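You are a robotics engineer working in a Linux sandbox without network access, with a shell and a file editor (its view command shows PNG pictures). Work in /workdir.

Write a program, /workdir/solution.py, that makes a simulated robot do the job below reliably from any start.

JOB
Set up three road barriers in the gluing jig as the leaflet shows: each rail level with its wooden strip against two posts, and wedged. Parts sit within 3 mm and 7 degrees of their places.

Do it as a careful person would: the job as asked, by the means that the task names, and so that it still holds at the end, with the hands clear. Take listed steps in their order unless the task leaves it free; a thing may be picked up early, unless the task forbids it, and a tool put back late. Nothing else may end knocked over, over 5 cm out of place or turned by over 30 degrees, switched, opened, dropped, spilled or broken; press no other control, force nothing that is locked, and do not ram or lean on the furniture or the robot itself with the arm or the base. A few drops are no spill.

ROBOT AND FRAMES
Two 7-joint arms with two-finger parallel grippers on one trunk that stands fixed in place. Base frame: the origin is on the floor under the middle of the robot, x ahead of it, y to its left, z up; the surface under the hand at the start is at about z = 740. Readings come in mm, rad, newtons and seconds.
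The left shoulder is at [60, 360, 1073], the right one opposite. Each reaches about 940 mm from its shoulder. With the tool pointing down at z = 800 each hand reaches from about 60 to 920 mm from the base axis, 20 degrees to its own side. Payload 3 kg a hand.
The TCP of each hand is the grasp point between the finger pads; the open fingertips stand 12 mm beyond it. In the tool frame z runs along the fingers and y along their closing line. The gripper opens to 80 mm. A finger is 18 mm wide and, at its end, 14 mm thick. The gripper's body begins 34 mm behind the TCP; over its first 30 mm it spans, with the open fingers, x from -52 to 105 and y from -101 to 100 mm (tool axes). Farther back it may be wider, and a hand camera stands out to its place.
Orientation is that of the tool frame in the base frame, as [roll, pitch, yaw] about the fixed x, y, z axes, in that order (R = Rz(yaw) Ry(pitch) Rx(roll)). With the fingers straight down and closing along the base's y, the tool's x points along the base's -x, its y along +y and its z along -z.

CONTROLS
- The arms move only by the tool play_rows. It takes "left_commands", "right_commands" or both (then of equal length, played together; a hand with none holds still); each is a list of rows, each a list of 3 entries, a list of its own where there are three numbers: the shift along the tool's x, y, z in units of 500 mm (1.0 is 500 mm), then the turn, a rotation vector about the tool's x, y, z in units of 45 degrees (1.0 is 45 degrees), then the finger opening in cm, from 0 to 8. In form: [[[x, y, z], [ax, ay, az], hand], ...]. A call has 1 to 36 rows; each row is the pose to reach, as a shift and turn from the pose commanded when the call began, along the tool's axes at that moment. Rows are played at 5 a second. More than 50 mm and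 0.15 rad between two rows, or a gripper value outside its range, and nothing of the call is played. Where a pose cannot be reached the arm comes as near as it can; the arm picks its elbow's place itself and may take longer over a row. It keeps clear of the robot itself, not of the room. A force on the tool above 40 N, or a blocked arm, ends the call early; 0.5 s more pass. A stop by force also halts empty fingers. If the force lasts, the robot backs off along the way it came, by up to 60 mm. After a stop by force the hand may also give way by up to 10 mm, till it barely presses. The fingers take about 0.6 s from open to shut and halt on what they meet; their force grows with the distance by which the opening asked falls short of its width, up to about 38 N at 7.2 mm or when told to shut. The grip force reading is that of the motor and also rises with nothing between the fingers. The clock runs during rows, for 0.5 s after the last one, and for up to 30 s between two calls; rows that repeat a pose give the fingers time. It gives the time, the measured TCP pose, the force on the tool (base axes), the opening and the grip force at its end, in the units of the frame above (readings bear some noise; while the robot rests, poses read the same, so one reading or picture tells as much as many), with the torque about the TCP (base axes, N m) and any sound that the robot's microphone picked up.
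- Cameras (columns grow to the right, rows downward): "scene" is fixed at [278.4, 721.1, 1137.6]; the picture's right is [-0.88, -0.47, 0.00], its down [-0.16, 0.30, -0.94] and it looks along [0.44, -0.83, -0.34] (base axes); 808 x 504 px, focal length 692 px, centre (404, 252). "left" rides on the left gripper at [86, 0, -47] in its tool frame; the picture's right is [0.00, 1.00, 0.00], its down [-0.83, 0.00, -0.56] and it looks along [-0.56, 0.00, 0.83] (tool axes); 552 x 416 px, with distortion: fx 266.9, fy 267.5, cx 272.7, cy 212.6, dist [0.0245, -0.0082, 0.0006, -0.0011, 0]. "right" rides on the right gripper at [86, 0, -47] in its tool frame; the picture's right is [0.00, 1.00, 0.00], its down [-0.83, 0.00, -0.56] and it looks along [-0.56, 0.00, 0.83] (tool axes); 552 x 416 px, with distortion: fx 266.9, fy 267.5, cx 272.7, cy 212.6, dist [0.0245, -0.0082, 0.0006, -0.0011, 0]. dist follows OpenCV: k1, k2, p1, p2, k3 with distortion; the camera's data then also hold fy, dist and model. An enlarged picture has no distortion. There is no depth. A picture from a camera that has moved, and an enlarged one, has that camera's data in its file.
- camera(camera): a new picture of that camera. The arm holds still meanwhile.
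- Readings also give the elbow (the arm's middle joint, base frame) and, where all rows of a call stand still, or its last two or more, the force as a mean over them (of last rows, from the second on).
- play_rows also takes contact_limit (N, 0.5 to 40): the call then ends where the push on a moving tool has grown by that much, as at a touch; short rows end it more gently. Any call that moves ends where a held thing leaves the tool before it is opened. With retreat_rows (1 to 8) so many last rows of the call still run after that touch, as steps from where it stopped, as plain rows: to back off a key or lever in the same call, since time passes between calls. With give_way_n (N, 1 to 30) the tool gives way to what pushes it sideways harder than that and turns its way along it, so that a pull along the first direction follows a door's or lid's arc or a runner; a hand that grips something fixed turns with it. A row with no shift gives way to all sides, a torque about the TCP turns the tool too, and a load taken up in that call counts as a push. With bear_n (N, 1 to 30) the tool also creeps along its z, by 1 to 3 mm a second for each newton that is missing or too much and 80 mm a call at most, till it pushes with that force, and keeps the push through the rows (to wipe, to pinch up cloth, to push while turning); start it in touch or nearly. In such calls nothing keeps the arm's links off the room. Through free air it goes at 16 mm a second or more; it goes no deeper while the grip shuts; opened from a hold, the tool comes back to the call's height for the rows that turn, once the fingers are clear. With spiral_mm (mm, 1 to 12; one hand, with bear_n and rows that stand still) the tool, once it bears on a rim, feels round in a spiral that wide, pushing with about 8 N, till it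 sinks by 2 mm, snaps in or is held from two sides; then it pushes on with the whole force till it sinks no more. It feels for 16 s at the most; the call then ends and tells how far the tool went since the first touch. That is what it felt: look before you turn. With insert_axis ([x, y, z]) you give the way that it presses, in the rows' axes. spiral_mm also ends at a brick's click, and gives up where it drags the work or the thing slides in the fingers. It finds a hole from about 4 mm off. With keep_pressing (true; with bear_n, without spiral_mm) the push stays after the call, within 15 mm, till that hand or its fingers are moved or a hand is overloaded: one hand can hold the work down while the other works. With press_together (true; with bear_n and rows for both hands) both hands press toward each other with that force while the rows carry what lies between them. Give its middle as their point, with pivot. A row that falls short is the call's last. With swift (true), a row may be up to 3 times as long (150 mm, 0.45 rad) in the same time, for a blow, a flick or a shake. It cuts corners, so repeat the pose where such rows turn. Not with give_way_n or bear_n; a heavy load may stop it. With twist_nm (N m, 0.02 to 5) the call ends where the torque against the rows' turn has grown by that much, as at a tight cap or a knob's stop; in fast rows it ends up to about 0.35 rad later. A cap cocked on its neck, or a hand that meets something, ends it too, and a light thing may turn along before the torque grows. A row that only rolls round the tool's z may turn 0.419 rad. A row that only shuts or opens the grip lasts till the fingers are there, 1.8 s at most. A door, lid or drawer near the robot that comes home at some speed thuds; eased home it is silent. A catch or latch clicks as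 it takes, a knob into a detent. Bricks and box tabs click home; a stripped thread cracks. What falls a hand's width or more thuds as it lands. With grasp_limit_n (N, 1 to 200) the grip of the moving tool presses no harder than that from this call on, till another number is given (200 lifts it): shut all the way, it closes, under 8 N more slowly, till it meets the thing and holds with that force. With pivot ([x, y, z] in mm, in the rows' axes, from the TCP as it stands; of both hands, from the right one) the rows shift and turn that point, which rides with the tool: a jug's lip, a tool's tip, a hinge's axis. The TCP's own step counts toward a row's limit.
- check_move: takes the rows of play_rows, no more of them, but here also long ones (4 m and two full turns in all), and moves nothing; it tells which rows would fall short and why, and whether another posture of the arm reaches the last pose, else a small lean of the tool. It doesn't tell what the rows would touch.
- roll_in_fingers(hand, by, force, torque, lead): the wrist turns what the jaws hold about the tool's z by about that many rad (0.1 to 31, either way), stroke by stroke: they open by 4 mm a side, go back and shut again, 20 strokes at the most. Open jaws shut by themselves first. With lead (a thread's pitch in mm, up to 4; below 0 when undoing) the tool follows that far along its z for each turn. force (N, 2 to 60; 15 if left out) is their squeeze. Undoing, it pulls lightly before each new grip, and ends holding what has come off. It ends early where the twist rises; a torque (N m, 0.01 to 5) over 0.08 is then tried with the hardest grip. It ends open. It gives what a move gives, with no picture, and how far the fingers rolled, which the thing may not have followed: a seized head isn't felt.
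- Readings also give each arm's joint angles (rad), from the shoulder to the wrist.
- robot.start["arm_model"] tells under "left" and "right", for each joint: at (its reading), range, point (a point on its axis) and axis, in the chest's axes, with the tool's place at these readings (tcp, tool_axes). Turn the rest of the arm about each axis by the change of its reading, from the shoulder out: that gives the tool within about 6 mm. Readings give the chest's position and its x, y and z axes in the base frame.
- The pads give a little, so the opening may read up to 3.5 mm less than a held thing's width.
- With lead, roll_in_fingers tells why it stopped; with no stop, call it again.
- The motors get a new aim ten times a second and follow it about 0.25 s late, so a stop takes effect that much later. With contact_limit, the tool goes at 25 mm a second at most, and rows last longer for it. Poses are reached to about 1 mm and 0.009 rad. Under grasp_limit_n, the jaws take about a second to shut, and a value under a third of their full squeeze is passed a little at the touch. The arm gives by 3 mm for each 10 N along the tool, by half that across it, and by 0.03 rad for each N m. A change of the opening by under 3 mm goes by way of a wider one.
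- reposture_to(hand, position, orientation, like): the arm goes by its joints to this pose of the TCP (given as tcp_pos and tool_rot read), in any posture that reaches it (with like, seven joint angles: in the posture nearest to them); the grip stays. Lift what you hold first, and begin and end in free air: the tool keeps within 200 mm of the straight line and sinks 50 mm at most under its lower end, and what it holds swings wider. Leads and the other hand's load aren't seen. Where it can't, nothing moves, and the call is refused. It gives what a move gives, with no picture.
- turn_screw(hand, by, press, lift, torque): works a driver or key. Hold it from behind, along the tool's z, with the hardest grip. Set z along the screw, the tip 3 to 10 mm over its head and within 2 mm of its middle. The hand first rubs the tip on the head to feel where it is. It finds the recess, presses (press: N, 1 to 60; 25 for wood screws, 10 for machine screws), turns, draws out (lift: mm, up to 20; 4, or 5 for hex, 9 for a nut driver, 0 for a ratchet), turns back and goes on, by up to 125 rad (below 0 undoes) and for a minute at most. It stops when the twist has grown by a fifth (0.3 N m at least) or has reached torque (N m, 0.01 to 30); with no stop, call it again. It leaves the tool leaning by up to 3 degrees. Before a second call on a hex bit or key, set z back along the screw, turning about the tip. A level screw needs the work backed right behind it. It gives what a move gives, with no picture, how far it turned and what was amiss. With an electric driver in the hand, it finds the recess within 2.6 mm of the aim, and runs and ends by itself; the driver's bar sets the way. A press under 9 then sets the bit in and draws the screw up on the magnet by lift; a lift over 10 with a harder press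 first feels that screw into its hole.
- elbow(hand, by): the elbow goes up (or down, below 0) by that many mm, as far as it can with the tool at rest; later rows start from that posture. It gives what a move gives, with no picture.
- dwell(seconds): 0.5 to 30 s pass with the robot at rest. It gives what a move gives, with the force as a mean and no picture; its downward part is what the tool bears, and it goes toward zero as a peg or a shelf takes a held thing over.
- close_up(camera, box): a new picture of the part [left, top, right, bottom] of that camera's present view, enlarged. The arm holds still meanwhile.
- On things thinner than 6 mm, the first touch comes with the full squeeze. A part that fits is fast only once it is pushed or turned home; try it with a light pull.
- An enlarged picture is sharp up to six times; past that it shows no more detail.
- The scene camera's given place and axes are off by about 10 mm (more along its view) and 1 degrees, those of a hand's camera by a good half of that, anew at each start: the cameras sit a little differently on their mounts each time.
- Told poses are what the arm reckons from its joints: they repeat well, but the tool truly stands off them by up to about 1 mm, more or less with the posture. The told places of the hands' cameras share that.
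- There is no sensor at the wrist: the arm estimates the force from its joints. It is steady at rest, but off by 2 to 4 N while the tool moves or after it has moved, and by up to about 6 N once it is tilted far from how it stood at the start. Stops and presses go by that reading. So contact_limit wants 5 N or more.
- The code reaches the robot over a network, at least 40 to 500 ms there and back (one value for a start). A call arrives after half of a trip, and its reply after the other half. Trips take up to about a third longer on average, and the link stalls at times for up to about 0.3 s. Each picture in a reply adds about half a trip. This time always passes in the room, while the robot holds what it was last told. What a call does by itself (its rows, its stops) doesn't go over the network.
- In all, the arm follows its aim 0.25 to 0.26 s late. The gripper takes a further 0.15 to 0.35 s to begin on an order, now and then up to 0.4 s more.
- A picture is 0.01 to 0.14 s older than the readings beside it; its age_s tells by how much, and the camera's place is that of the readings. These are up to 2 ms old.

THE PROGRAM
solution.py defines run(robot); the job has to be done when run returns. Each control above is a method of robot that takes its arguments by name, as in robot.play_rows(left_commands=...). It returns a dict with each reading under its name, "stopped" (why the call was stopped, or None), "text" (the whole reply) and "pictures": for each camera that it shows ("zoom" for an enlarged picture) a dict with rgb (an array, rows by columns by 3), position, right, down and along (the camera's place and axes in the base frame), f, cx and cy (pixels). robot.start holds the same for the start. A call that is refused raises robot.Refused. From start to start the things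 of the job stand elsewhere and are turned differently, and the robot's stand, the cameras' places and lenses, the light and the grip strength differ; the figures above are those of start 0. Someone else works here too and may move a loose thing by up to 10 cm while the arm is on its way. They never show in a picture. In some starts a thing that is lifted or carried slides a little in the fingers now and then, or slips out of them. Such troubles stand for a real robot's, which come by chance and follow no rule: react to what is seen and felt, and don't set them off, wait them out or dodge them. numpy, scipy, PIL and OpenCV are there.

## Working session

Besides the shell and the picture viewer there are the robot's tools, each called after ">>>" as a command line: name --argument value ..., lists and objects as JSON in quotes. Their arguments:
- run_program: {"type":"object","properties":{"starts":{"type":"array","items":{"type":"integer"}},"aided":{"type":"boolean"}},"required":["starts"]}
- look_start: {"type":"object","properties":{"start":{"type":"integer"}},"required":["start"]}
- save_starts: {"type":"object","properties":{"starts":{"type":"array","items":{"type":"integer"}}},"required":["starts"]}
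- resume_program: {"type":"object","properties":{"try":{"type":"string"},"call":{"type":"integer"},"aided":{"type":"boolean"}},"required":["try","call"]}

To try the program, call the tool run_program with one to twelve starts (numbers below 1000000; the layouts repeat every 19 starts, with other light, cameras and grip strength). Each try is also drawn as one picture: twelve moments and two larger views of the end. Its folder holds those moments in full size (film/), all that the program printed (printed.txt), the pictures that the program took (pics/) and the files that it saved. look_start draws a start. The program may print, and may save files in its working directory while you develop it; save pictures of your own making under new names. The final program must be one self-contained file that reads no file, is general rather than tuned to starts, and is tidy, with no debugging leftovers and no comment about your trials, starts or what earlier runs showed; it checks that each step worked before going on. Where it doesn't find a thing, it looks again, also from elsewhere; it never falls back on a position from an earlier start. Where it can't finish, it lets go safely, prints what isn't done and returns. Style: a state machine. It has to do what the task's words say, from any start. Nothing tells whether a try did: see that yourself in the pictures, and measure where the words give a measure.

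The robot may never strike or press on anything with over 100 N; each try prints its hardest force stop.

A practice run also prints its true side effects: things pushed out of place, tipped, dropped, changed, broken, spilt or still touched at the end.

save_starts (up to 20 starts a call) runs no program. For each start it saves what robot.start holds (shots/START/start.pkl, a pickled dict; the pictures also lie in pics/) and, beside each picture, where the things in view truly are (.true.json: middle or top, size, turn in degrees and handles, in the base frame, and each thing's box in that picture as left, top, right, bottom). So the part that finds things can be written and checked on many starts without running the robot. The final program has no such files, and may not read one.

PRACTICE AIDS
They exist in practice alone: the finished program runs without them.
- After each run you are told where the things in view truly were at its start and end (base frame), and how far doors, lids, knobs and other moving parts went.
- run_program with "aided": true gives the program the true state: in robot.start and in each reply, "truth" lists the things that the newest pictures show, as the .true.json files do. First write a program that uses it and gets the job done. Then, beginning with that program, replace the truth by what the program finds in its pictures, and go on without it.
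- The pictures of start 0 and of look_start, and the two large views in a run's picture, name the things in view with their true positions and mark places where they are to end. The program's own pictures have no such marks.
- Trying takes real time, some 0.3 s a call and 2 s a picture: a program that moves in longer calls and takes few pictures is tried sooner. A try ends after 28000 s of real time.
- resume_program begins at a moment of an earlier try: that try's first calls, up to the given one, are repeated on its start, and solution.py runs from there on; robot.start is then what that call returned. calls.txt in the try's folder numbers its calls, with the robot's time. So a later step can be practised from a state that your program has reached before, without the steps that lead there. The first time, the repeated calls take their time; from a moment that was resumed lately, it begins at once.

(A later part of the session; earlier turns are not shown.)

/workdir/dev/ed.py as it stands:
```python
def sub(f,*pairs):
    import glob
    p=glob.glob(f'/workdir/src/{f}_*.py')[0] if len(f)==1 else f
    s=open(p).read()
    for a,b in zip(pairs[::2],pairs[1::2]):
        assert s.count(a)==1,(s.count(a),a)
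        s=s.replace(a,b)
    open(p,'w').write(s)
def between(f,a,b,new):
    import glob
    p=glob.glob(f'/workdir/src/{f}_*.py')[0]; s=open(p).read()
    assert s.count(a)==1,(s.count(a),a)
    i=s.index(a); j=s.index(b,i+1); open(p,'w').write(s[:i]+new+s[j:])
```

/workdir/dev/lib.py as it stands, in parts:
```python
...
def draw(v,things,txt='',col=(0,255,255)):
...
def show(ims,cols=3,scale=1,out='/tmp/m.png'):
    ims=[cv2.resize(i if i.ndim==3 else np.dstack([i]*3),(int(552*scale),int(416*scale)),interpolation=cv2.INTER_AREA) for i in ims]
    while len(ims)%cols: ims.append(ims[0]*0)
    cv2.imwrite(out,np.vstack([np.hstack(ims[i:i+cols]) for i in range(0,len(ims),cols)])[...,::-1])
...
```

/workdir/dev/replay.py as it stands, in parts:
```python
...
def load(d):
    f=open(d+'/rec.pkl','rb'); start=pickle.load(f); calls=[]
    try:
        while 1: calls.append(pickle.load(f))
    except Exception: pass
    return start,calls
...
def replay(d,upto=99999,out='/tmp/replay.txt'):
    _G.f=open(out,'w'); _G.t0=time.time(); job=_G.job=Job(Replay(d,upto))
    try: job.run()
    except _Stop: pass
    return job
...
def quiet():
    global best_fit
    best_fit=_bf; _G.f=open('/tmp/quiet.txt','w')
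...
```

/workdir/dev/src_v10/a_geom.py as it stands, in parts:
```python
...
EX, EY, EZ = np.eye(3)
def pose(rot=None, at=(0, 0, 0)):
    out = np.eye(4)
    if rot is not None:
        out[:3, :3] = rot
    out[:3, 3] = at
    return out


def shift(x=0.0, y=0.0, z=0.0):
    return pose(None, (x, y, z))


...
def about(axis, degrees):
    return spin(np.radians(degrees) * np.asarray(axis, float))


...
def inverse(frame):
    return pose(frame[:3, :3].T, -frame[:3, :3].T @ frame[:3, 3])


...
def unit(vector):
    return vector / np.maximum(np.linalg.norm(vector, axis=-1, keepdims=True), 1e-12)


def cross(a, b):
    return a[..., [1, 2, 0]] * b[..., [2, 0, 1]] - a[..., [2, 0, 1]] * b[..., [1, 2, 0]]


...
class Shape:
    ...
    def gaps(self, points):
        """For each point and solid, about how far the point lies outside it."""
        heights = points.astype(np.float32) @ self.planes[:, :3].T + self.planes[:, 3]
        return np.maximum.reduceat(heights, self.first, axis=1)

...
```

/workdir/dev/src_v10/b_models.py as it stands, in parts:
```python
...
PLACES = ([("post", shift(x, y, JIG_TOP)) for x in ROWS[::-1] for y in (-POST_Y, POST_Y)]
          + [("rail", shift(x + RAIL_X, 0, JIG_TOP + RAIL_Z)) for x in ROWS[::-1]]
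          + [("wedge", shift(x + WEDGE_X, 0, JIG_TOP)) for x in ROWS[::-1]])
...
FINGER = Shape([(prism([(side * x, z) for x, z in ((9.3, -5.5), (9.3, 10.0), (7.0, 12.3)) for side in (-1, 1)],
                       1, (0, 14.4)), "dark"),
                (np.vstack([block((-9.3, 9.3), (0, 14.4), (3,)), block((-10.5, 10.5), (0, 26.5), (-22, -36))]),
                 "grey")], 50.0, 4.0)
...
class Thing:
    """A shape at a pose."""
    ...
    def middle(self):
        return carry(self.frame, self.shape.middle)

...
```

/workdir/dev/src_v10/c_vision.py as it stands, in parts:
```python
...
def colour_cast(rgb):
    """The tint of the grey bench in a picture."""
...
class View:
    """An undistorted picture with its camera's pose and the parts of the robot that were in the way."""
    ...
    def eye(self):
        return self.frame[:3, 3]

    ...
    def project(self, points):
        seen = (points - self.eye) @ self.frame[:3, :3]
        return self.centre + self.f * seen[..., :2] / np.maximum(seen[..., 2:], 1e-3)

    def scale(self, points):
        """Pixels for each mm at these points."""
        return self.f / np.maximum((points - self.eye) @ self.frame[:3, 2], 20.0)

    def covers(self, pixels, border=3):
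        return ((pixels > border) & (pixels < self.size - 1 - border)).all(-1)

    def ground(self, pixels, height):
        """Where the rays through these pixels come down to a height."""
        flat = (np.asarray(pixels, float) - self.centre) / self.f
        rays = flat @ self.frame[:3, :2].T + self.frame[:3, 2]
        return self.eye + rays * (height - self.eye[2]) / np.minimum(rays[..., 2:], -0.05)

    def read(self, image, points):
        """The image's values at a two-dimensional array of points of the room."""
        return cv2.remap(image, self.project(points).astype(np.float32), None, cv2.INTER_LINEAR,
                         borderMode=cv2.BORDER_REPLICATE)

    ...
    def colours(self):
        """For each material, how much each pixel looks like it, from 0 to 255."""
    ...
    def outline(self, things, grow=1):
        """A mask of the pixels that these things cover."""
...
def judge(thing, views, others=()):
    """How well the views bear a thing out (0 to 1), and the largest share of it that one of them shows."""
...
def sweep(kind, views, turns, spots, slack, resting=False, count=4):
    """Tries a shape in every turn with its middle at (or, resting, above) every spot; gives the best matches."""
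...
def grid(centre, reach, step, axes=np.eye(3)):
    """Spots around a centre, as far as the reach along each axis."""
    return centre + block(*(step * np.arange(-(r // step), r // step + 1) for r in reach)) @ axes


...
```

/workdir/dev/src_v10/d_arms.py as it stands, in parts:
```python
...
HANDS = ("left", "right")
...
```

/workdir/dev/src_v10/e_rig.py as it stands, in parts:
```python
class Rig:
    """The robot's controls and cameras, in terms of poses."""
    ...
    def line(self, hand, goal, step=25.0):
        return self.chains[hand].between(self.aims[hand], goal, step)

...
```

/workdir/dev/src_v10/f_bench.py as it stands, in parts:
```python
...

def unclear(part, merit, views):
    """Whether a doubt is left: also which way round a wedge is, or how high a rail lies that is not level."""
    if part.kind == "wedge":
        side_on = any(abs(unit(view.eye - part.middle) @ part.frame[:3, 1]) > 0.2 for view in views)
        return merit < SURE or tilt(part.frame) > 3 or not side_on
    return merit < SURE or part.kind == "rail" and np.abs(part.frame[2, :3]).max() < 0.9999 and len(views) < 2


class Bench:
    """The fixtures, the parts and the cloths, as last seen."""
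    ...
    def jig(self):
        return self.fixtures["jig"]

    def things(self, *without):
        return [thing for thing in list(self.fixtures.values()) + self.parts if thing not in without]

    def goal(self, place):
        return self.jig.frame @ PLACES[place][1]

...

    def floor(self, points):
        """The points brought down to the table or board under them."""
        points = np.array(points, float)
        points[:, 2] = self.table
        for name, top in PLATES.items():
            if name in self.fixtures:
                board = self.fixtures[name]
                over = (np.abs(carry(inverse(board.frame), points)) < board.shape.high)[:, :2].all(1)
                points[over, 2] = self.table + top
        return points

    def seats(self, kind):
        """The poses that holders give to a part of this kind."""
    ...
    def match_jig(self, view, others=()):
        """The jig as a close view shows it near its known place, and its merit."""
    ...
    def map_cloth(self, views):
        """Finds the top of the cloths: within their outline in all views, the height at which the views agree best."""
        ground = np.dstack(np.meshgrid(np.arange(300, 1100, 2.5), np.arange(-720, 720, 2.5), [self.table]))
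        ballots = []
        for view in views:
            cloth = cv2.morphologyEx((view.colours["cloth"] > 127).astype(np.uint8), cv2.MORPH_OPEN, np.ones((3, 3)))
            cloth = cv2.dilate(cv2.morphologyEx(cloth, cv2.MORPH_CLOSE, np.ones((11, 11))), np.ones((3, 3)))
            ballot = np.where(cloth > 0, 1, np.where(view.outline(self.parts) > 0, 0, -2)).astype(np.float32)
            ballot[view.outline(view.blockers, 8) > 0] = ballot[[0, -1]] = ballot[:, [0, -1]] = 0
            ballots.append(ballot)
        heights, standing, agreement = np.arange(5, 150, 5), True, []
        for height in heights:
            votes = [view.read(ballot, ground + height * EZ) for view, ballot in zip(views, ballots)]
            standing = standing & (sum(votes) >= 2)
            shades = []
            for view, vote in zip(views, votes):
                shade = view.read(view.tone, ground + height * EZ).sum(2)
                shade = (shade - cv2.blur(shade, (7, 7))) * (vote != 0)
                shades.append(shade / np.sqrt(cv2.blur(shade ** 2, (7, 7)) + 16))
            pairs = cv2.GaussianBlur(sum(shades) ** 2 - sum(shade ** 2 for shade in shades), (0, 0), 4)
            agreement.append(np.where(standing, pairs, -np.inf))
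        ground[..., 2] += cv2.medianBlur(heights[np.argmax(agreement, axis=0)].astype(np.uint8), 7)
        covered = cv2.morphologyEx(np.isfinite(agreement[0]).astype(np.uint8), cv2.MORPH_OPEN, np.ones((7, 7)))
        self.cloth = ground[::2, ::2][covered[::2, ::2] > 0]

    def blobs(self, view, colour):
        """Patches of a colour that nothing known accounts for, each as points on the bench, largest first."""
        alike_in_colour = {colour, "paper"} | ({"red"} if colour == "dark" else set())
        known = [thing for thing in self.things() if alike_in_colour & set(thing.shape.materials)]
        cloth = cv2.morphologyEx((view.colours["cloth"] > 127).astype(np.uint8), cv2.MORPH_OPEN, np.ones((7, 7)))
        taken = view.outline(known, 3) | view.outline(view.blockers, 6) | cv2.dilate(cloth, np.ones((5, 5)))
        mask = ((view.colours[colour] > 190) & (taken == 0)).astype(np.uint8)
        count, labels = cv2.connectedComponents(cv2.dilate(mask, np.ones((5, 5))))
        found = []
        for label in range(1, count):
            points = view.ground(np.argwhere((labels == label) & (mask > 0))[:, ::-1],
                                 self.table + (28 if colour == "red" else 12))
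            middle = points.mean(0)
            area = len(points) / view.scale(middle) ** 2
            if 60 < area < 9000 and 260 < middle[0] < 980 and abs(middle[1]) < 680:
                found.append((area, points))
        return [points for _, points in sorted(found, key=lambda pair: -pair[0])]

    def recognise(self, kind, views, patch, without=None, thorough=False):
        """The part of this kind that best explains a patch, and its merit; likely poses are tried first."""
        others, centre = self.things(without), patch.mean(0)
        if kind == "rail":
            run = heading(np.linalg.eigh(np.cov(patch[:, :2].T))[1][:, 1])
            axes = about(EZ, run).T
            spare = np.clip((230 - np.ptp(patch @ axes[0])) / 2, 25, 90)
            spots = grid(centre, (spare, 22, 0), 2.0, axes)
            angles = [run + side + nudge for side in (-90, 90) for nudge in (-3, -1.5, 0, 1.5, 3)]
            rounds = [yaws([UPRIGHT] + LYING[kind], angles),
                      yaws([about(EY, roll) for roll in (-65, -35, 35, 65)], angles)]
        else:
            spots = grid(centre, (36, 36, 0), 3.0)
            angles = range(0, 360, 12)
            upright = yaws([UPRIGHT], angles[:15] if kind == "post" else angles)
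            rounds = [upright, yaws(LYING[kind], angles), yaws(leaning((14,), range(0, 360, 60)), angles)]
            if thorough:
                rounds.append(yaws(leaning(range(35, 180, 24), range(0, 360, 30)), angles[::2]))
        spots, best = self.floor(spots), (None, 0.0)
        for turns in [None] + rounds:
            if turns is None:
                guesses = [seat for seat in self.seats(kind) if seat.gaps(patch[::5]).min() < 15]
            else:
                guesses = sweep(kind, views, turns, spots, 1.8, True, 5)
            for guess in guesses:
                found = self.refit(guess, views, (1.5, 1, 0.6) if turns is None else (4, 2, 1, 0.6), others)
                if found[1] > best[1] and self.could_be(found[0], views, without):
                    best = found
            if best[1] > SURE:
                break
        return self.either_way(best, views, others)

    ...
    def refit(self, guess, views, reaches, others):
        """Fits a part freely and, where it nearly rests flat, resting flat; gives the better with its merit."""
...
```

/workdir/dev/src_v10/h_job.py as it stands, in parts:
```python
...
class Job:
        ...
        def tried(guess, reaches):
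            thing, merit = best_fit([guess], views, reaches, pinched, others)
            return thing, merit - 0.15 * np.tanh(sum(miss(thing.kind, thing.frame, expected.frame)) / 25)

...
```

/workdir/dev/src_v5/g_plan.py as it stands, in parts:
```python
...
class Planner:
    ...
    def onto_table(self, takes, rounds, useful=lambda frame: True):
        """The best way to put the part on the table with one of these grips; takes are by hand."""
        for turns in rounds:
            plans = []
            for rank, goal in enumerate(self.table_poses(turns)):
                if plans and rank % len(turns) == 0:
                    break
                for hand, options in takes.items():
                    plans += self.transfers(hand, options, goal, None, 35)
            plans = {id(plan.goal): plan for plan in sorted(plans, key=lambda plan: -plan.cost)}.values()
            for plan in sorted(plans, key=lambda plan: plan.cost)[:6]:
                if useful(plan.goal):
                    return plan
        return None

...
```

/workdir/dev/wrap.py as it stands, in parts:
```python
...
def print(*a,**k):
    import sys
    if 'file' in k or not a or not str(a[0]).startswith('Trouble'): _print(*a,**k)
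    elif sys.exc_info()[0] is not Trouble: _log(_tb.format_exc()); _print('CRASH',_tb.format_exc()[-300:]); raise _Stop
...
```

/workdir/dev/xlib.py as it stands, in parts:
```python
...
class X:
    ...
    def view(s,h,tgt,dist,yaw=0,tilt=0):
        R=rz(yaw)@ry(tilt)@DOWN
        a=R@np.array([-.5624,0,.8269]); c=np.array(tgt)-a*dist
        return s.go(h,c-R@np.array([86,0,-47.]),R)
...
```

View /tmp/m.png

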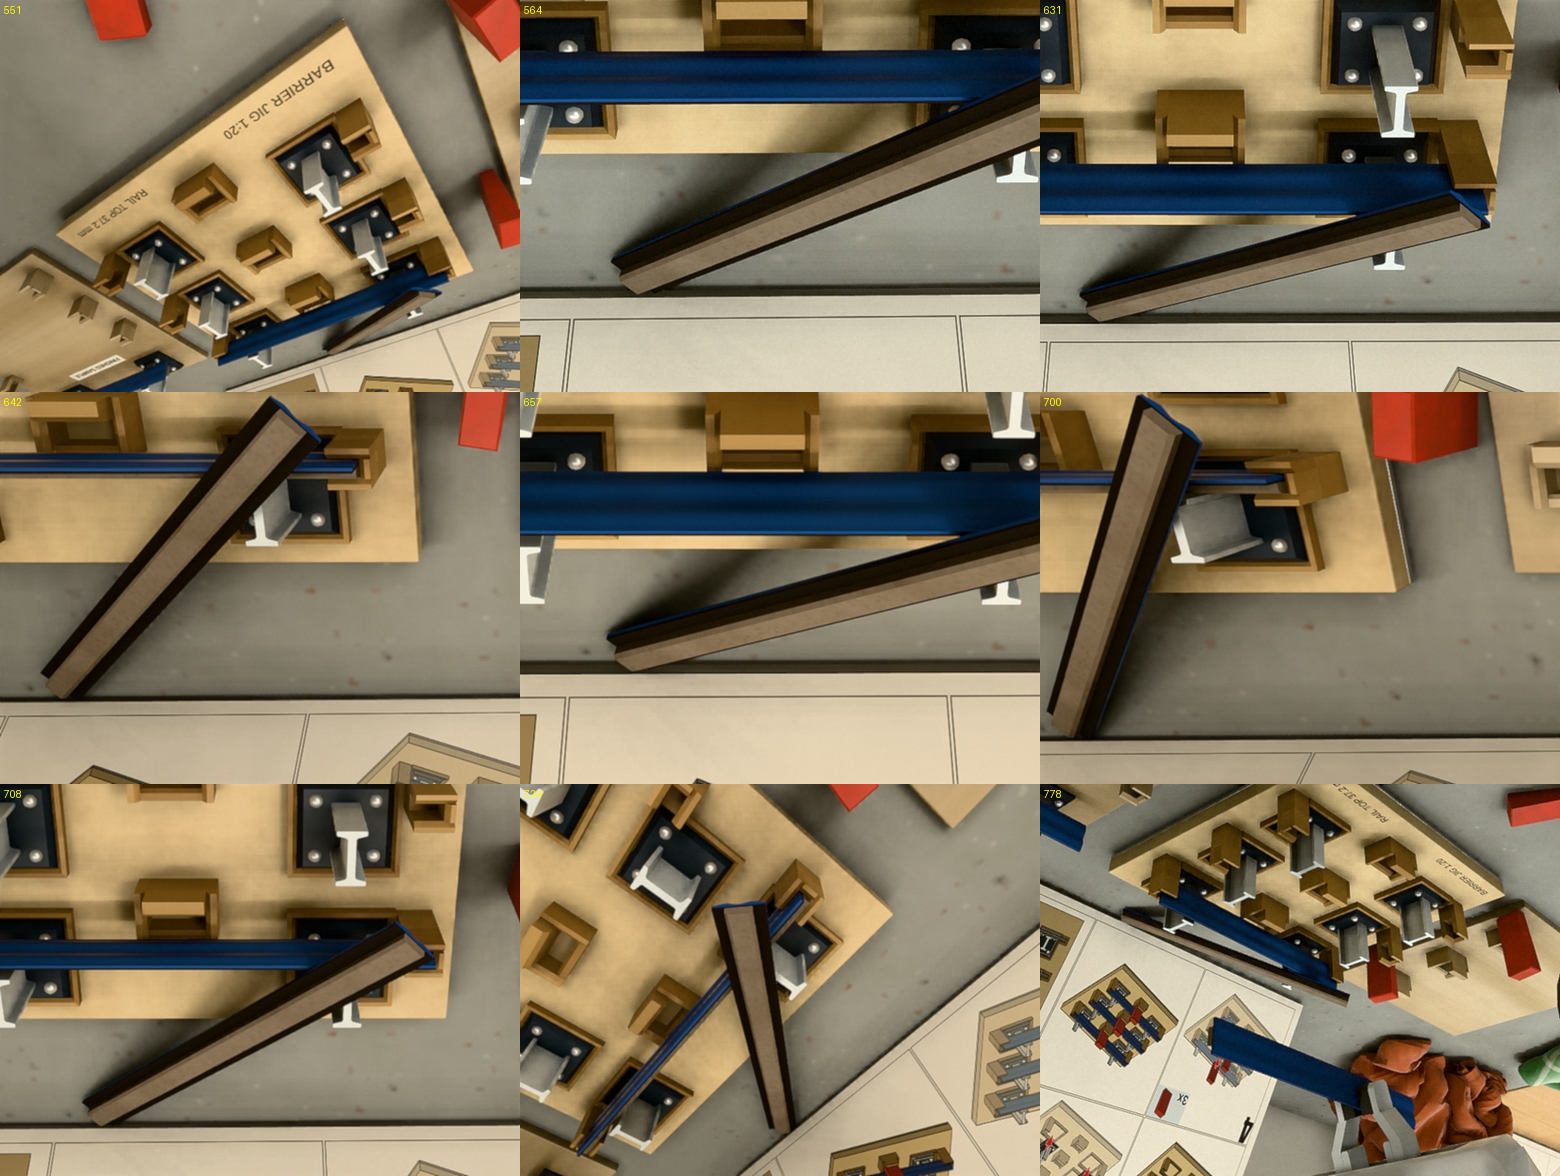

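```bash
cd /workdir; for f in runs/02[0-6]_*/log.txt; do awk -v f=$(dirname $f | sed 's/runs\///') '/ FETCH /{k=$5} /left the tool/ && /STOP/{print f, $1, k}' $f; done | while read r n k; do echo "$r $n $k $(grep -c 'All three' runs/$r/printed.txt)"; done | column -c 200; cat dev/lib.py | head -40
```

```text
import sys,glob,pickle,time,os
exec(compile(''.join(open(f).read() for f in sorted(glob.glob(os.environ.get('SRC','/workdir/src')+'/*.py'))),'/workdir/dev/all.py','exec'))
open('/workdir/dev/all.py','w').write(''.join(open(f).read() for f in sorted(glob.glob(os.environ.get('SRC','/workdir/src')+'/*.py'))))
np.set_printoptions(suppress=True,precision=2,linewidth=200)
_dense={}
def draw(v,things,txt='',col=(0,255,255)):
    im=v.rgb.copy()
    for t in things:
        if id(t.shape) not in _dense: _dense[id(t.shape)]=Shape([(s.corners,s.material) for s in t.shape.solids],.3 if t.shape.radius<120 else 1.5,30)
        sh=_dense[id(t.shape)]
        p=sh.points[~sh.hides(sh.points,carry(inverse(t.frame),v.eye))]
        uv=v.project(carry(t.frame,p)); uv=uv[v.covers(uv,1)].round().astype(int)
        im[uv[:,1],uv[:,0]]=col
    cv2.putText(im,txt,(3,14),0,.5,(255,255,0))
    return im
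def show(ims,cols=3,scale=1,out='/tmp/m.png'):
    ims=[cv2.resize(i if i.ndim==3 else np.dstack([i]*3),(int(552*scale),int(416*scale)),interpolation=cv2.INTER_AREA) for i in ims]
    while len(ims)%cols: ims.append(ims[0]*0)
    cv2.imwrite(out,np.vstack([np.hstack(ims[i:i+cols]) for i in range(0,len(ims),cols)])[...,::-1])
KINDS={'large barrier post':'post','large barrier rail':'rail','red wedge':'wedge','finished sample barrier':'sample','gluing jig':'jig','post board':'post board','rail board':'rail board','barrier leaflet':'leaflet'}
def truths(s):
    seen={}
    for d in pickle.load(open(f'/workdir/runs/006_start{s}/log.pkl','rb')):
        for t in d['truth']:
            if 'centre' in t: seen[(t['name'],tuple(round(c/4) for c in t['centre']))]=t
    return list(seen.values())
def as_thing(t):
    k=KINDS[t['name']]; R=about(EZ,t['yaw']+90); th=Thing(k,pose(R,np.array(t['centre'])-R@SHAPES[k].middle)); th.tilt=t['tilt']
    if not t['tilt'] and k!='rail': th.frame[2,3]=t['foot_top_z'][0]
    return th
def old_mount(s,h):
    P=pickle.load(open(f'/workdir/runs/006_start{s}/cal.pk','rb')); h=h[0]
    return pose(spin(np.array([P[h+k] for k in 'abc'])/200),[P[h+k] for k in 'xyz'])bash: column: command not found
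```

```bash
cd /workdir; for f in runs/02[0-6]_*/log.txt; do awk -v f=$(dirname $f | sed 's/runs\///') '/ FETCH /{k=$5} /left the tool/ && /STOP/{print f, $1, k}' $f; done | while read r n k; do echo -n "$r $n $k $(grep -c 'All three' runs/$r/printed.txt); "; done; echo; ls -d runs/02[0-6]_* | wc -l; python3 - <<'E'
import pickle
f=open('runs/026_start41/rec.pkl','rb'); s=pickle.load(f)
for t in s['truth']:
    if 'rail' in t['name'] and 'board' not in t['name']: print(t)
E
```

```text
022_start13 239 post 0; 022_start15 274 post 0; 022_start15 459 rail 0; 022_start16 274 post 0; 022_start16 303 post 0; 022_start16 470 rail 0; 024_start24 271 post 1; 024_start26 534 wedge 1; 024_start34 253 post 1; 025_start37 500 rail 1; 025_start37 603 wedge 1; 025_start55 374 post 1; 025_start55 618 wedge 1; 025_start55 680 wedge 1; 025_start55 717 wedge 1; 026_start52 293 post 1; 026_start52 329 rail 1; 026_start74 262 post 1; 
43
{'name': 'large barrier rail', 'centre': [457.0, -323.0, 743.0], 'size': [210.0, 7.0, 21.0], 'yaw': 126.0, 'tilt': 90, 'foot_top_z': [740.0, 747.0]}
{'name': 'large barrier rail', 'centre': [603.0, -376.0, 764.0], 'size': [210.0, 7.0, 21.0], 'yaw': -94.0, 'tilt': 0, 'foot_top_z': [754.0, 775.0]}
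{'name': 'large barrier rail', 'centre': [648.0, -380.0, 764.0], 'size': [210.0, 7.0, 21.0], 'yaw': -94.0, 'tilt': 0, 'foot_top_z': [754.0, 775.0]}
```

```bash
cd /workdir; cp -r src dev/src_v10b 2>/dev/null; cat > dev/t_slope.py <<'E'
exec(open('/workdir/dev/replay.py').read()); quiet()
import json
from PIL import Image
R='/workdir/runs/028_start110/pics/'
b=Bench(); b.fixtures['jig']=Thing('jig',shift(690.3,-20,740)); b.parts=[Thing(PLACES[k][0],b.goal(k)) for k in range(7)]
b.fixtures['leaflet']=Thing('leaflet',shift(875,-20,740))
def pic(k):
    j=glob.glob(R+'%d_*.json'%k)[0]; d=json.load(open(j)); d['rgb']=np.array(Image.open(j[:-4]+'png').convert('RGB')); return d
cast=colour_cast(np.array(Image.open(sorted(glob.glob(R+'*_left.png'))[1]).convert('RGB')))
ims=[]
for k in map(int,sys.argv[1:]):
    v=View(pic(k),'left',np.eye(4),cast,[])
    if k>800 and len(b.parts)<8: b.parts.append(Thing('rail',b.goal(7)))
    seen,m=b.match_jig(v); v.frame=b.jig.frame@inverse(seen.frame)@v.frame
    P=b.blobs(v,'dark')
    if not P: print(k,'no patch'); continue
    p=P[0]; t=time.time(); part,merit=b.recognise('rail',[v],p,None,True)
    print(k,'jig %.2f'%m,'len %.0f'%np.linalg.norm(np.ptp(p,axis=0)),'merit %.2f'%merit,part and (part.middle.round(),part.frame[:3,1].round(2),part.frame[2,:3].round(2),round(judge(part,[v],b.things())[1],2)),'%.1fs'%(time.time()-t))
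    im=draw(v,[part] if part else [],'%d %.2f'%(k,merit)); u=v.project(p[::15]).astype(int); im[u[:,1],u[:,0]]=(255,0,255); ims.append(im)
show(ims,3,.9)
E
export OMP_NUM_THREADS=1; rm -f /tmp/m.png; python3 dev/t_slope.py 551 564 631 642 657 700 708 724 915
```

```text
551 jig 0.79 len 178 merit 0.69 (array([ 786., -341.,  743.]), array([-0.,  1.,  0.]), array([-1.,  0., -0.]), np.float64(0.6)) 0.6s
564 jig 0.70 len 189 merit 0.00 None 0.8s
631 jig 0.79 len 230 merit 0.00 None 1.0s
642 jig 0.69 len 246 merit 0.00 None 0.8s
657 jig 0.76 len 180 merit 0.00 None 0.9s
700 jig 0.80 len 248 merit 0.00 None 0.7s
708 jig 0.78 len 264 merit 0.00 None 1.0s
724 jig 0.78 len 283 merit 0.00 None 0.7s
915 jig 0.68 len 126 merit 0.65 (array([798.,   0., 780.]), array([ 0.65, -0.71, -0.28]), array([ 0.96, -0.28, -0.01]), np.float64(1.0)) 1.6s
```

View /tmp/m.png

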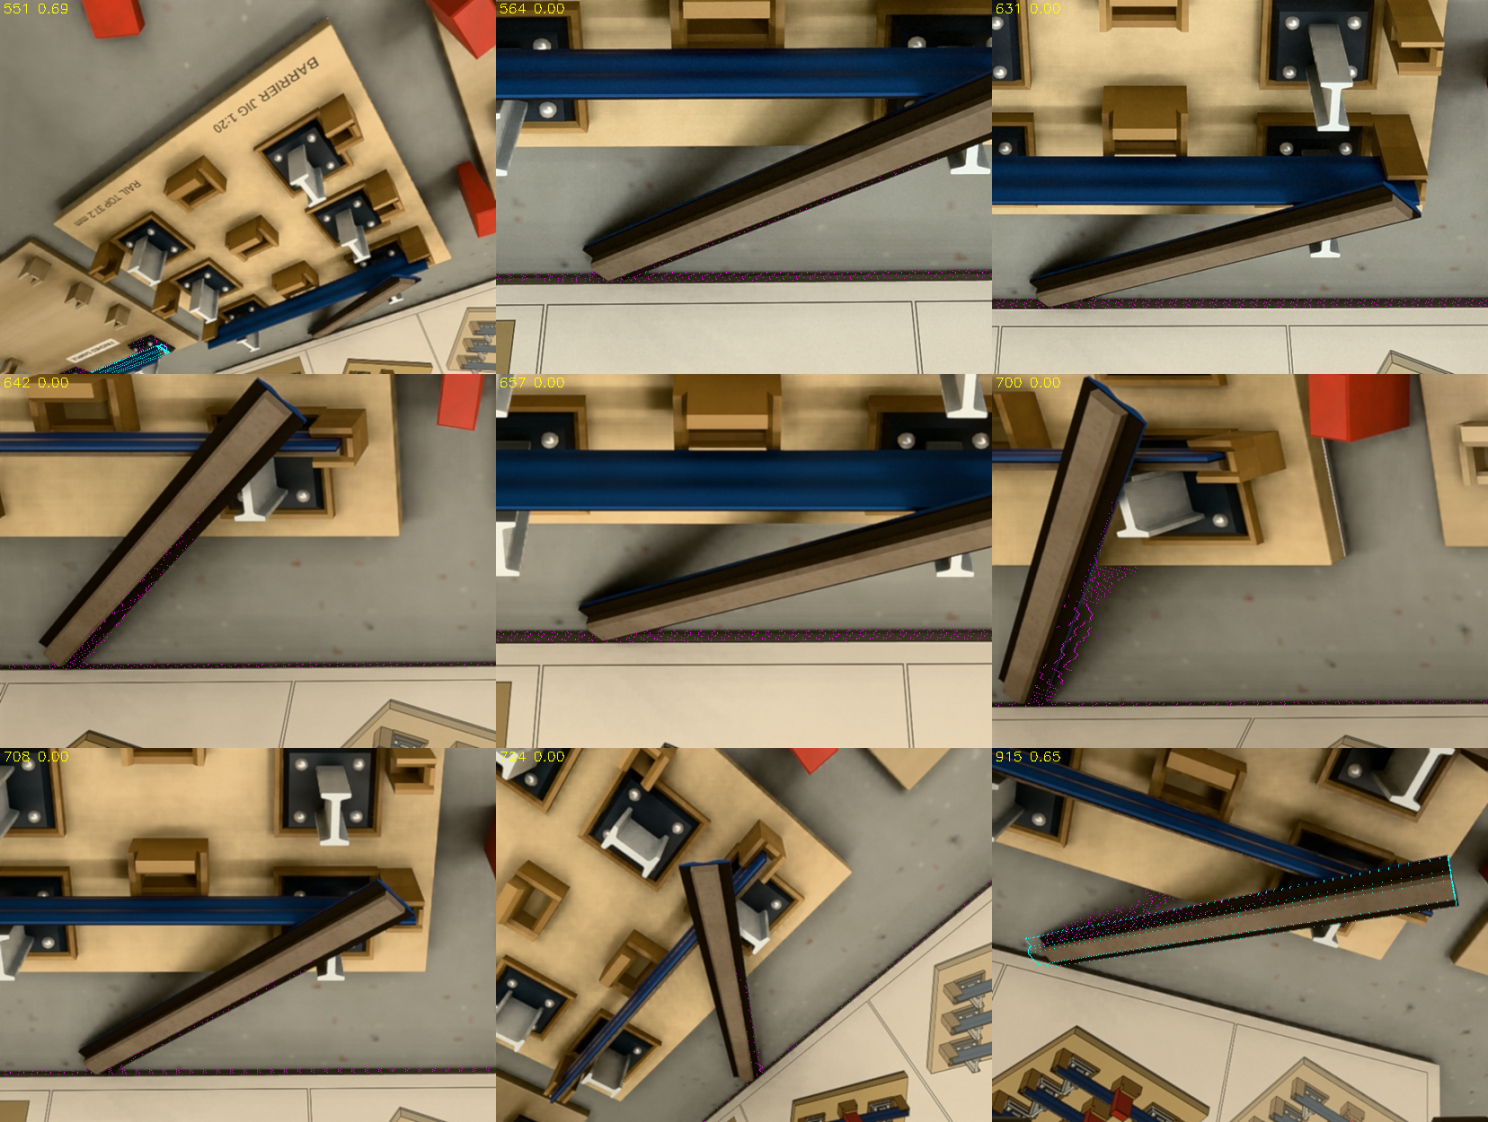

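```bash
cd /workdir; cat dev/ed.py; python3 - <<'E'
exec(open('/workdir/dev/ed.py').read())
sub('f','''    def recognise(self, kind, views, patch, without=None, thorough=False):
        """The part of this kind that best explains a patch, and its merit; likely poses are tried first."""
        others, centre = self.things(without), patch.mean(0)
        if kind == "rail":
''','''    def lines(self, view):
        """Long straight edges of dark or blue that nothing known accounts for, as points on the bench."""
        known = [thing for thing in self.things() if {"blue", "paper"} & set(thing.shape.materials)]
        taken = view.outline(known, 3) | view.outline(view.blockers, 6)
        coloured = cv2.dilate(np.maximum(view.colours["dark"], view.colours["blue"]), np.ones((5, 5))) > 90
        edges = cv2.Canny(cv2.convertScaleAbs(view.tone), 40, 80) * (coloured & (taken == 0))
        segments = cv2.HoughLinesP(edges, 1, np.pi / 360, 30, None, 45, 20)
        found = [np.linspace(*view.ground(ends.reshape(2, 2), self.table + 25))
                 for ends in (() if segments is None else segments)]
        return sorted(filter(within_reach, found), key=lambda line: -np.linalg.norm(line[-1] - line[0]))

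    def propped_rails(self, views, patch):
        """Rails of any slope and height that the first view would show along a patch."""
        centre, ray = patch.mean(0), patch.mean(0) - views[0].eye
        aside = unit(cross(np.linalg.eigh(np.cov(patch.T))[1][:, 2], ray))
        level = unit(cross(aside, EZ))
        up = unit(cross(level, aside))
        centres = [centre + ray * (self.table + height - centre[2]) / ray[2] for height in (15, 30, 45, 60)]
        guesses = []
        for slope in range(-30, 31, 10):
            along = about(aside, slope) @ level
            turn = np.array([aside, along, cross(aside, along)]).T
            spots = np.vstack([grid(middle, (12, 90, 0), 2.0, turn.T) for middle in centres])
            guesses += sweep("rail", views, [turn @ about(EY, roll) for roll in range(0, 360, 20)], spots, 1.5, False, 1)
        return guesses

    def guesses(self, kind, views, patch, thorough):
        """Round by round, poses in which a part of this kind might explain a patch; the likely ones come first."""
        centre = patch.mean(0)
        yield [seat for seat in self.seats(kind) if seat.gaps(patch[::5]).min() < 15]
        if kind == "rail":
''','''        spots, best = self.floor(spots), (None, 0.0)
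        for turns in [None] + rounds:
            if turns is None:
                guesses = [seat for seat in self.seats(kind) if seat.gaps(patch[::5]).min() < 15]
            else:
                guesses = sweep(kind, views, turns, spots, 1.8, True, 5)
            for guess in guesses:
                found = self.refit(guess, views, (1.5, 1, 0.6) if turns is None else (4, 2, 1, 0.6), others)
''','''        for turns in rounds:
            yield sweep(kind, views, turns, self.floor(spots), 1.8, True, 5)
        if thorough and kind == "rail":
            yield self.propped_rails(views, patch)

    def recognise(self, kind, views, patch, without=None, thorough=False):
        """The part of this kind that best explains a patch, and its merit."""
        others, best = self.things(without), (None, 0.0)
        for number, guesses in enumerate(self.guesses(kind, views, patch, thorough)):
            for guess in guesses:
                found = self.refit(guess, views, (4, 2, 1, 0.6) if number else (1.5, 1, 0.6), others)
''','''            middle = points.mean(0)
            area = len(points) / view.scale(middle) ** 2
            if 60 < area < 9000 and 260 < middle[0] < 980 and abs(middle[1]) < 680:
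''','''            area = len(points) / view.scale(points.mean(0)) ** 2
            if 60 < area < 9000 and within_reach(points):
''','''def unclear(part''','''def within_reach(patch):
    x, y, _ = patch.mean(0)
    return 260 < x < 980 and abs(y) < 680


def unclear(part''',"        up = unit(cross(level, aside))\n","")
E
cat > dev/t_slope.py <<'E'
exec(open('/workdir/dev/replay.py').read()); quiet()
import json
from PIL import Image
R='/workdir/runs/028_start110/pics/'
b=Bench(); b.fixtures['jig']=Thing('jig',shift(690.3,-20,740)); b.parts=[Thing(PLACES[k][0],b.goal(k)) for k in range(7)]
b.fixtures['leaflet']=Thing('leaflet',shift(875,-20,740)); b.fixtures['rail board']=Thing('rail board',shift(690,-305,740)); b.fixtures['sample']=Thing('sample',shift(768,-305,748)); b.fixtures['post board']=Thing('post board',shift(690,255,740))
def pic(j):
    d=json.load(open(j)); d['rgb']=np.array(Image.open(j[:-4]+'png').convert('RGB')); return d
cast={h:colour_cast(np.array(Image.open(sorted(glob.glob(R+'*_%s.png'%h))[1]).convert('RGB'))) for h in HANDS}
num=lambda j:int(j.split('/')[-1].split('_')[0])
J=sorted(glob.glob(R+'*.json'),key=num); ims=[]
for i,j in enumerate(J):
    if not 552<num(j)<730 or 'zoom' in j or 'scene' in j: continue
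    h='left' if 'left' in j else 'right'
    w=View(pic(j),h,np.eye(4),cast[h],[]); 
    if not w.covers(w.project(np.array([798,2,778.])),30): continue
    seen,m=b.match_jig(w); fix=b.jig.frame@inverse(seen.frame); w.frame=fix@w.frame
    tool=w.told@inverse(Rig.CAMERA); w.blockers=[Thing("finger", tool @ pose(about(EZ, t)) @ shift(y=40), FINGER) for t in (0,180)]
    L=b.lines(w); im=w.rgb.copy()
    for l in L: u=w.project(l[[0,-1]]).astype(int); cv2.line(im,tuple(u[0]),tuple(u[1]),(255,0,255))
    Z=[]
    for j2 in J[i+1:]:
        d=pic(j2)
        if 'zoom' not in j2 or np.linalg.norm(np.array(d['position'])-w.told[:3,3])>1: break
        v=View(d,h,np.eye(4),cast[h],w.blockers); v.frame=fix@v.frame
        Z.append((v.covers(v.project(np.linspace([728,72,812],[868,-68,744]))).mean()-v.f*1e-5,v))
    z=max(Z,key=lambda a:a[0]) if Z else (0,w)
    print(num(j),h,'jig %.2f'%m,len(L),'lines; zoom cover %.2f'%z[0]); tried=[]
    for l in L:
        if any(np.linalg.norm(l.mean(0)-o)<8 for o in tried): continue
        tried.append(l.mean(0))
        for v in [w]+[z[1]]*bool(z[0]>.5 and z[1].covers(z[1].project(l)).mean()>.9):
            t=time.time(); part,merit=b.recognise('rail',[v],l,None,True)
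            if merit>.3: print('   ','wide' if v is w else 'zoom','merit %.2f'%merit,part.middle.round(),part.frame[2,:3].round(2),'%.1fs'%(time.time()-t))
    ims.append(im)
show(ims[:12],4,.7)
E
export OMP_NUM_THREADS=1; rm -f /tmp/m.png; time python3 dev/t_slope.py
```

```text
def sub(f,*pairs):
    import glob
    p=glob.glob(f'/workdir/src/{f}_*.py')[0] if len(f)==1 else f
    s=open(p).read()
    for a,b in zip(pairs[::2],pairs[1::2]):
        assert s.count(a)==1,(s.count(a),a)
        s=s.replace(a,b)
    open(p,'w').write(s)
def between(f,a,b,new):
    import glob
    p=glob.glob(f'/workdir/src/{f}_*.py')[0]; s=open(p).read()
    assert s.count(a)==1,(s.count(a),a)
    i=s.index(a); j=s.index(b,i+1); open(p,'w').write(s[:i]+new+s[j:])
Still running in the background as job /tmp/bash_jobs.1000/b6fdf31b2fea (pid 2677).
```

View /tmp/m.png

```text
The path /tmp/m.png does not exist. Please provide a valid path.
```

```bash
cd /workdir; ps aux --sort=-rss | head -3 | cut -c1-150; kill -INT $(pgrep -f t_slope); sleep 2; tail -n +13 /tmp/bash_jobs.1000/b6fdf31b2fea/stdout | head -70
```

```text
USER       PID %CPU %MEM    VSZ   RSS TTY      STAT START   TIME COMMAND
    i=s.index(a); j=s.index(b,i+1); open(p,'w').write(s[:i]+new+s[j:])
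560 right jig 0.61 14 lines; zoom cover 0.83
    wide merit 0.52 [814.  14. 745.] [ 0.76 -0.    0.64] 8.6s
    zoom merit 0.60 [803.  -1. 774.] [ 0.95  0.32 -0.04] 7.8s
    wide merit 0.40 [806.   2. 752.] [ 0.16 -0.    0.99] 9.8s
    zoom merit 0.62 [800.   9. 772.] [ 0.97  0.25 -0.04] 8.9s
    wide merit 0.65 [ 557. -310.  743.] [-1. -0.  0.] 8.2s
    wide merit 0.78 [ 561. -307.  744.] [-0.93  0.02  0.36] 1.0s
    wide merit 0.78 [ 562. -303.  754.] [-0.91 -0.03  0.4 ] 8.7s
567 right jig 0.64 26 lines; zoom cover 0.81
    wide merit 0.51 [785.  12. 770.] [0.25 0.   0.97] 9.5s
    zoom merit 0.59 [816.  22. 747.] [0.86 0.   0.51] 8.4s
    wide merit 0.39 [693.  36. 763.] [0.87 0.03 0.5 ] 9.4s
    wide merit 0.38 [693.  36. 762.] [0.85 0.03 0.52] 8.4s
    wide merit 0.56 [795.  30. 763.] [ 0.82 -0.03  0.57] 7.8s
    zoom merit 0.54 [805.  19. 757.] [ 0.85 -0.07  0.53] 8.2s
    wide merit 0.39 [694.  36. 763.] [0.88 0.02 0.48] 8.7s
    wide merit 0.38 [693.  36. 763.] [0.86 0.03 0.5 ] 8.6s
574 right jig 0.58 22 lines; zoom cover 0.93
    wide merit 0.30 [721. -78. 765.] [ 0.97 -0.02  0.25] 9.2s
    wide merit 0.46 [719.  49. 764.] [ 1.   -0.06  0.01] 12.3s
    wide merit 0.44 [718.  49. 766.] [ 1.   -0.06  0.04] 12.9s
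    wide merit 0.36 [815.  -3. 753.] [-0.12 -0.05  0.99] 15.0s
    zoom merit 0.51 [820.  22. 747.] [0.88 0.01 0.47] 11.0s
    wide merit 0.42 [718.  51. 766.] [0.99 0.07 0.14] 9.6s
    wide merit 0.44 [719.  49. 765.] [ 1.   -0.06  0.01] 9.9s
    wide merit 0.34 [809.   4. 755.] [-0.   -0.06  1.  ] 7.5s
    zoom merit 0.57 [801.   6. 775.] [ 0.95  0.29 -0.04] 5.9s
    wide merit 0.75 [ 561. -307.  744.] [-0.94 -0.01 -0.35] 1.5s
586 right jig 0.59 12 lines; zoom cover 0.20
    wide merit 0.52 [ 566. -308.  743.] [-1.  0.  0.] 4.9s
    wide merit 0.98 [ 562. -308.  743.] [-1. -0.  0.] 0.6s
    wide merit 0.98 [ 562. -308.  743.] [-1. -0.  0.] 0.6s
    wide merit 0.53 [716.  46. 758.] [ 0.96  0.15 -0.22] 5.9s
    wide merit 0.98 [ 562. -308.  743.] [-1.  0. -0.] 0.6s
    wide merit 0.47 [695.  25. 784.] [ 0.92  0.27 -0.28] 6.5s
601 left jig 0.57 12 lines; zoom cover -0.01
    wide merit 0.57 [714. -56. 791.] [ 0.99 -0.07 -0.14] 5.9s
613 right jig 0.63 17 lines; zoom cover 0.69
```

```bash
cd /workdir; python3 - <<'E'
exec(open('/workdir/dev/ed.py').read())
between('f','    def lines(self, view):','    def guesses(','''    def streaks(self, view):
        """Straight runs of a rail's blue front or of its strip between dark bands, apart from the known rails."""
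        ground = self.plane(25, 1.5)
        known = [thing for thing in self.things() if {"blue", "paper"} & set(thing.shape.materials)]
        taken = view.outline(known, 2) | view.outline(view.blockers, 6) | (view.colours["cloth"] > 127)
        taken[[0, -1]] = taken[:, [0, -1]] = 1
        light = view.read(view.rgb, ground).mean(2) + 8
        beside = cv2.morphologyEx(light, cv2.MORPH_OPEN, cv2.getStructuringElement(cv2.MORPH_ELLIPSE, (13, 13)))
        strip = (light > 2.3 * beside) & (view.read(view.colours["wood"], ground) > 127)
        marks = ground[(strip | (view.read(view.colours["blue"], ground) > 190)) & (view.read(taken, ground) == 0)]
        across, found = np.array([about(EZ, angle)[0] for angle in range(0, 180, 2)]), []
        while len(marks) > 100 and len(found) < 3:
            seeds = marks[::len(marks) // 150 + 1]
            runs = (near[np.abs((marks[near] - seed) @ side) < 6] for seed in seeds
                    for near in [np.flatnonzero(np.linalg.norm(marks - seed, axis=1) < 120)] for side in across)
            run = marks[max(runs, key=len)]
            along, side = np.linalg.eigh(np.cov(run.T))[1].T[[2, 1]]
            near = (np.abs((marks - run.mean(0)) @ side) < 13) & (np.abs((marks - run.mean(0)) @ along) < 170)
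            if len(run) < 100:
                break
            found.append(marks[near])
            marks = marks[~near]
        return found

    def propped_rails(self, views, patch):
        """Rails of any slope and height that the first view would show along a patch."""
        centre, ray = patch.mean(0), patch.mean(0) - views[0].eye
        aside = unit(cross(np.linalg.eigh(np.cov(patch.T))[1][:, 2], ray))
        centres = [centre + ray * (self.table + height - centre[2]) / ray[2] for height in (15, 30, 45, 60)]
        guesses = []
        for slope in range(-30, 31, 10):
            along = about(aside, slope) @ unit(cross(aside, EZ))
            axes = np.array([aside, along, cross(aside, along)])
            spots = np.vstack([grid(middle, (6, 28, 0), 2.0, axes * [[1], [3], [1]]) for middle in centres])
            turns = [axes.T @ about(EY, roll) for roll in range(0, 360, 20)]
            guesses += sweep("rail", views, turns, spots, 1.8, False, 1)
        return guesses

''')
sub('f','''    def floor(self, points):''','''    def plane(self, height, step):
        """Points all over the bench, at a height above the table."""
        return np.dstack(np.meshgrid(np.arange(300, 1100, step), np.arange(-720, 720, step), [self.table + height]))

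    def floor(self, points):''','''        ground = np.dstack(np.meshgrid(np.arange(300, 1100, 2.5), np.arange(-720, 720, 2.5), [self.table]))
        ballots = []
''','''        ground, ballots = self.plane(0, 2.5), []
''')
s=open('dev/t_slope.py').read()
s=s.replace("L=b.lines(w); im=w.rgb.copy()","t=time.time(); L=b.streaks(w); im=w.rgb.copy(); tl=time.time()-t").replace("for l in L: u=w.project(l[[0,-1]]).astype(int); cv2.line(im,tuple(u[0]),tuple(u[1]),(255,0,255))","for l,c in zip(L,((255,0,255),(0,255,0),(0,255,255))): u=w.project(l).astype(int); im[u[:,1],u[:,0]]=c")
s=s.replace("'lines; zoom","'%.1fs'%tl,[len(l) for l in L],'lines; zoom").replace("b.fixtures['leaflet']=","b.parts.append(Thing('rail',pose(about(EZ,9)@about(EY,90),(561,-307,743.4)))); b.fixtures['leaflet']=").replace("for v in [w]+[z[1]]","for v in [w]*('w' in sys.argv)+[z[1]]")
open('dev/t_slope.py','w').write(s)
E
export OMP_NUM_THREADS=1; rm -f /tmp/m.png; time timeout 400 python3 dev/t_slope.py
```

```text
560 right jig 0.61 0 0.4s [] lines; zoom cover 0.83
567 right jig 0.64 2 0.6s [213, 167] lines; zoom cover 0.81
574 right jig 0.58 2 0.7s [168, 154] lines; zoom cover 0.93
586 right jig 0.59 2 0.7s [228, 196] lines; zoom cover 0.20
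601 left jig 0.57 0 0.3s [] lines; zoom cover -0.01
613 right jig 0.63 1 0.4s [179] lines; zoom cover 0.69
627 right jig 0.56 0 0.4s [] lines; zoom cover 0.99
639 left jig 0.59 1 0.6s [732] lines; zoom cover 0.99
    zoom merit 0.76 [804.  -5. 768.] [ 0.97 -0.26 -0.02] 1.5s
652 left jig 0.59 0 0.4s [] lines; zoom cover 0.99
671 right jig 0.63 1 0.5s [125] lines; zoom cover 0.99
704 left jig 0.60 1 0.4s [127] lines; zoom cover 0.99
real	0m32.330s
user	0m29.137s
sys	0m0.722s
```

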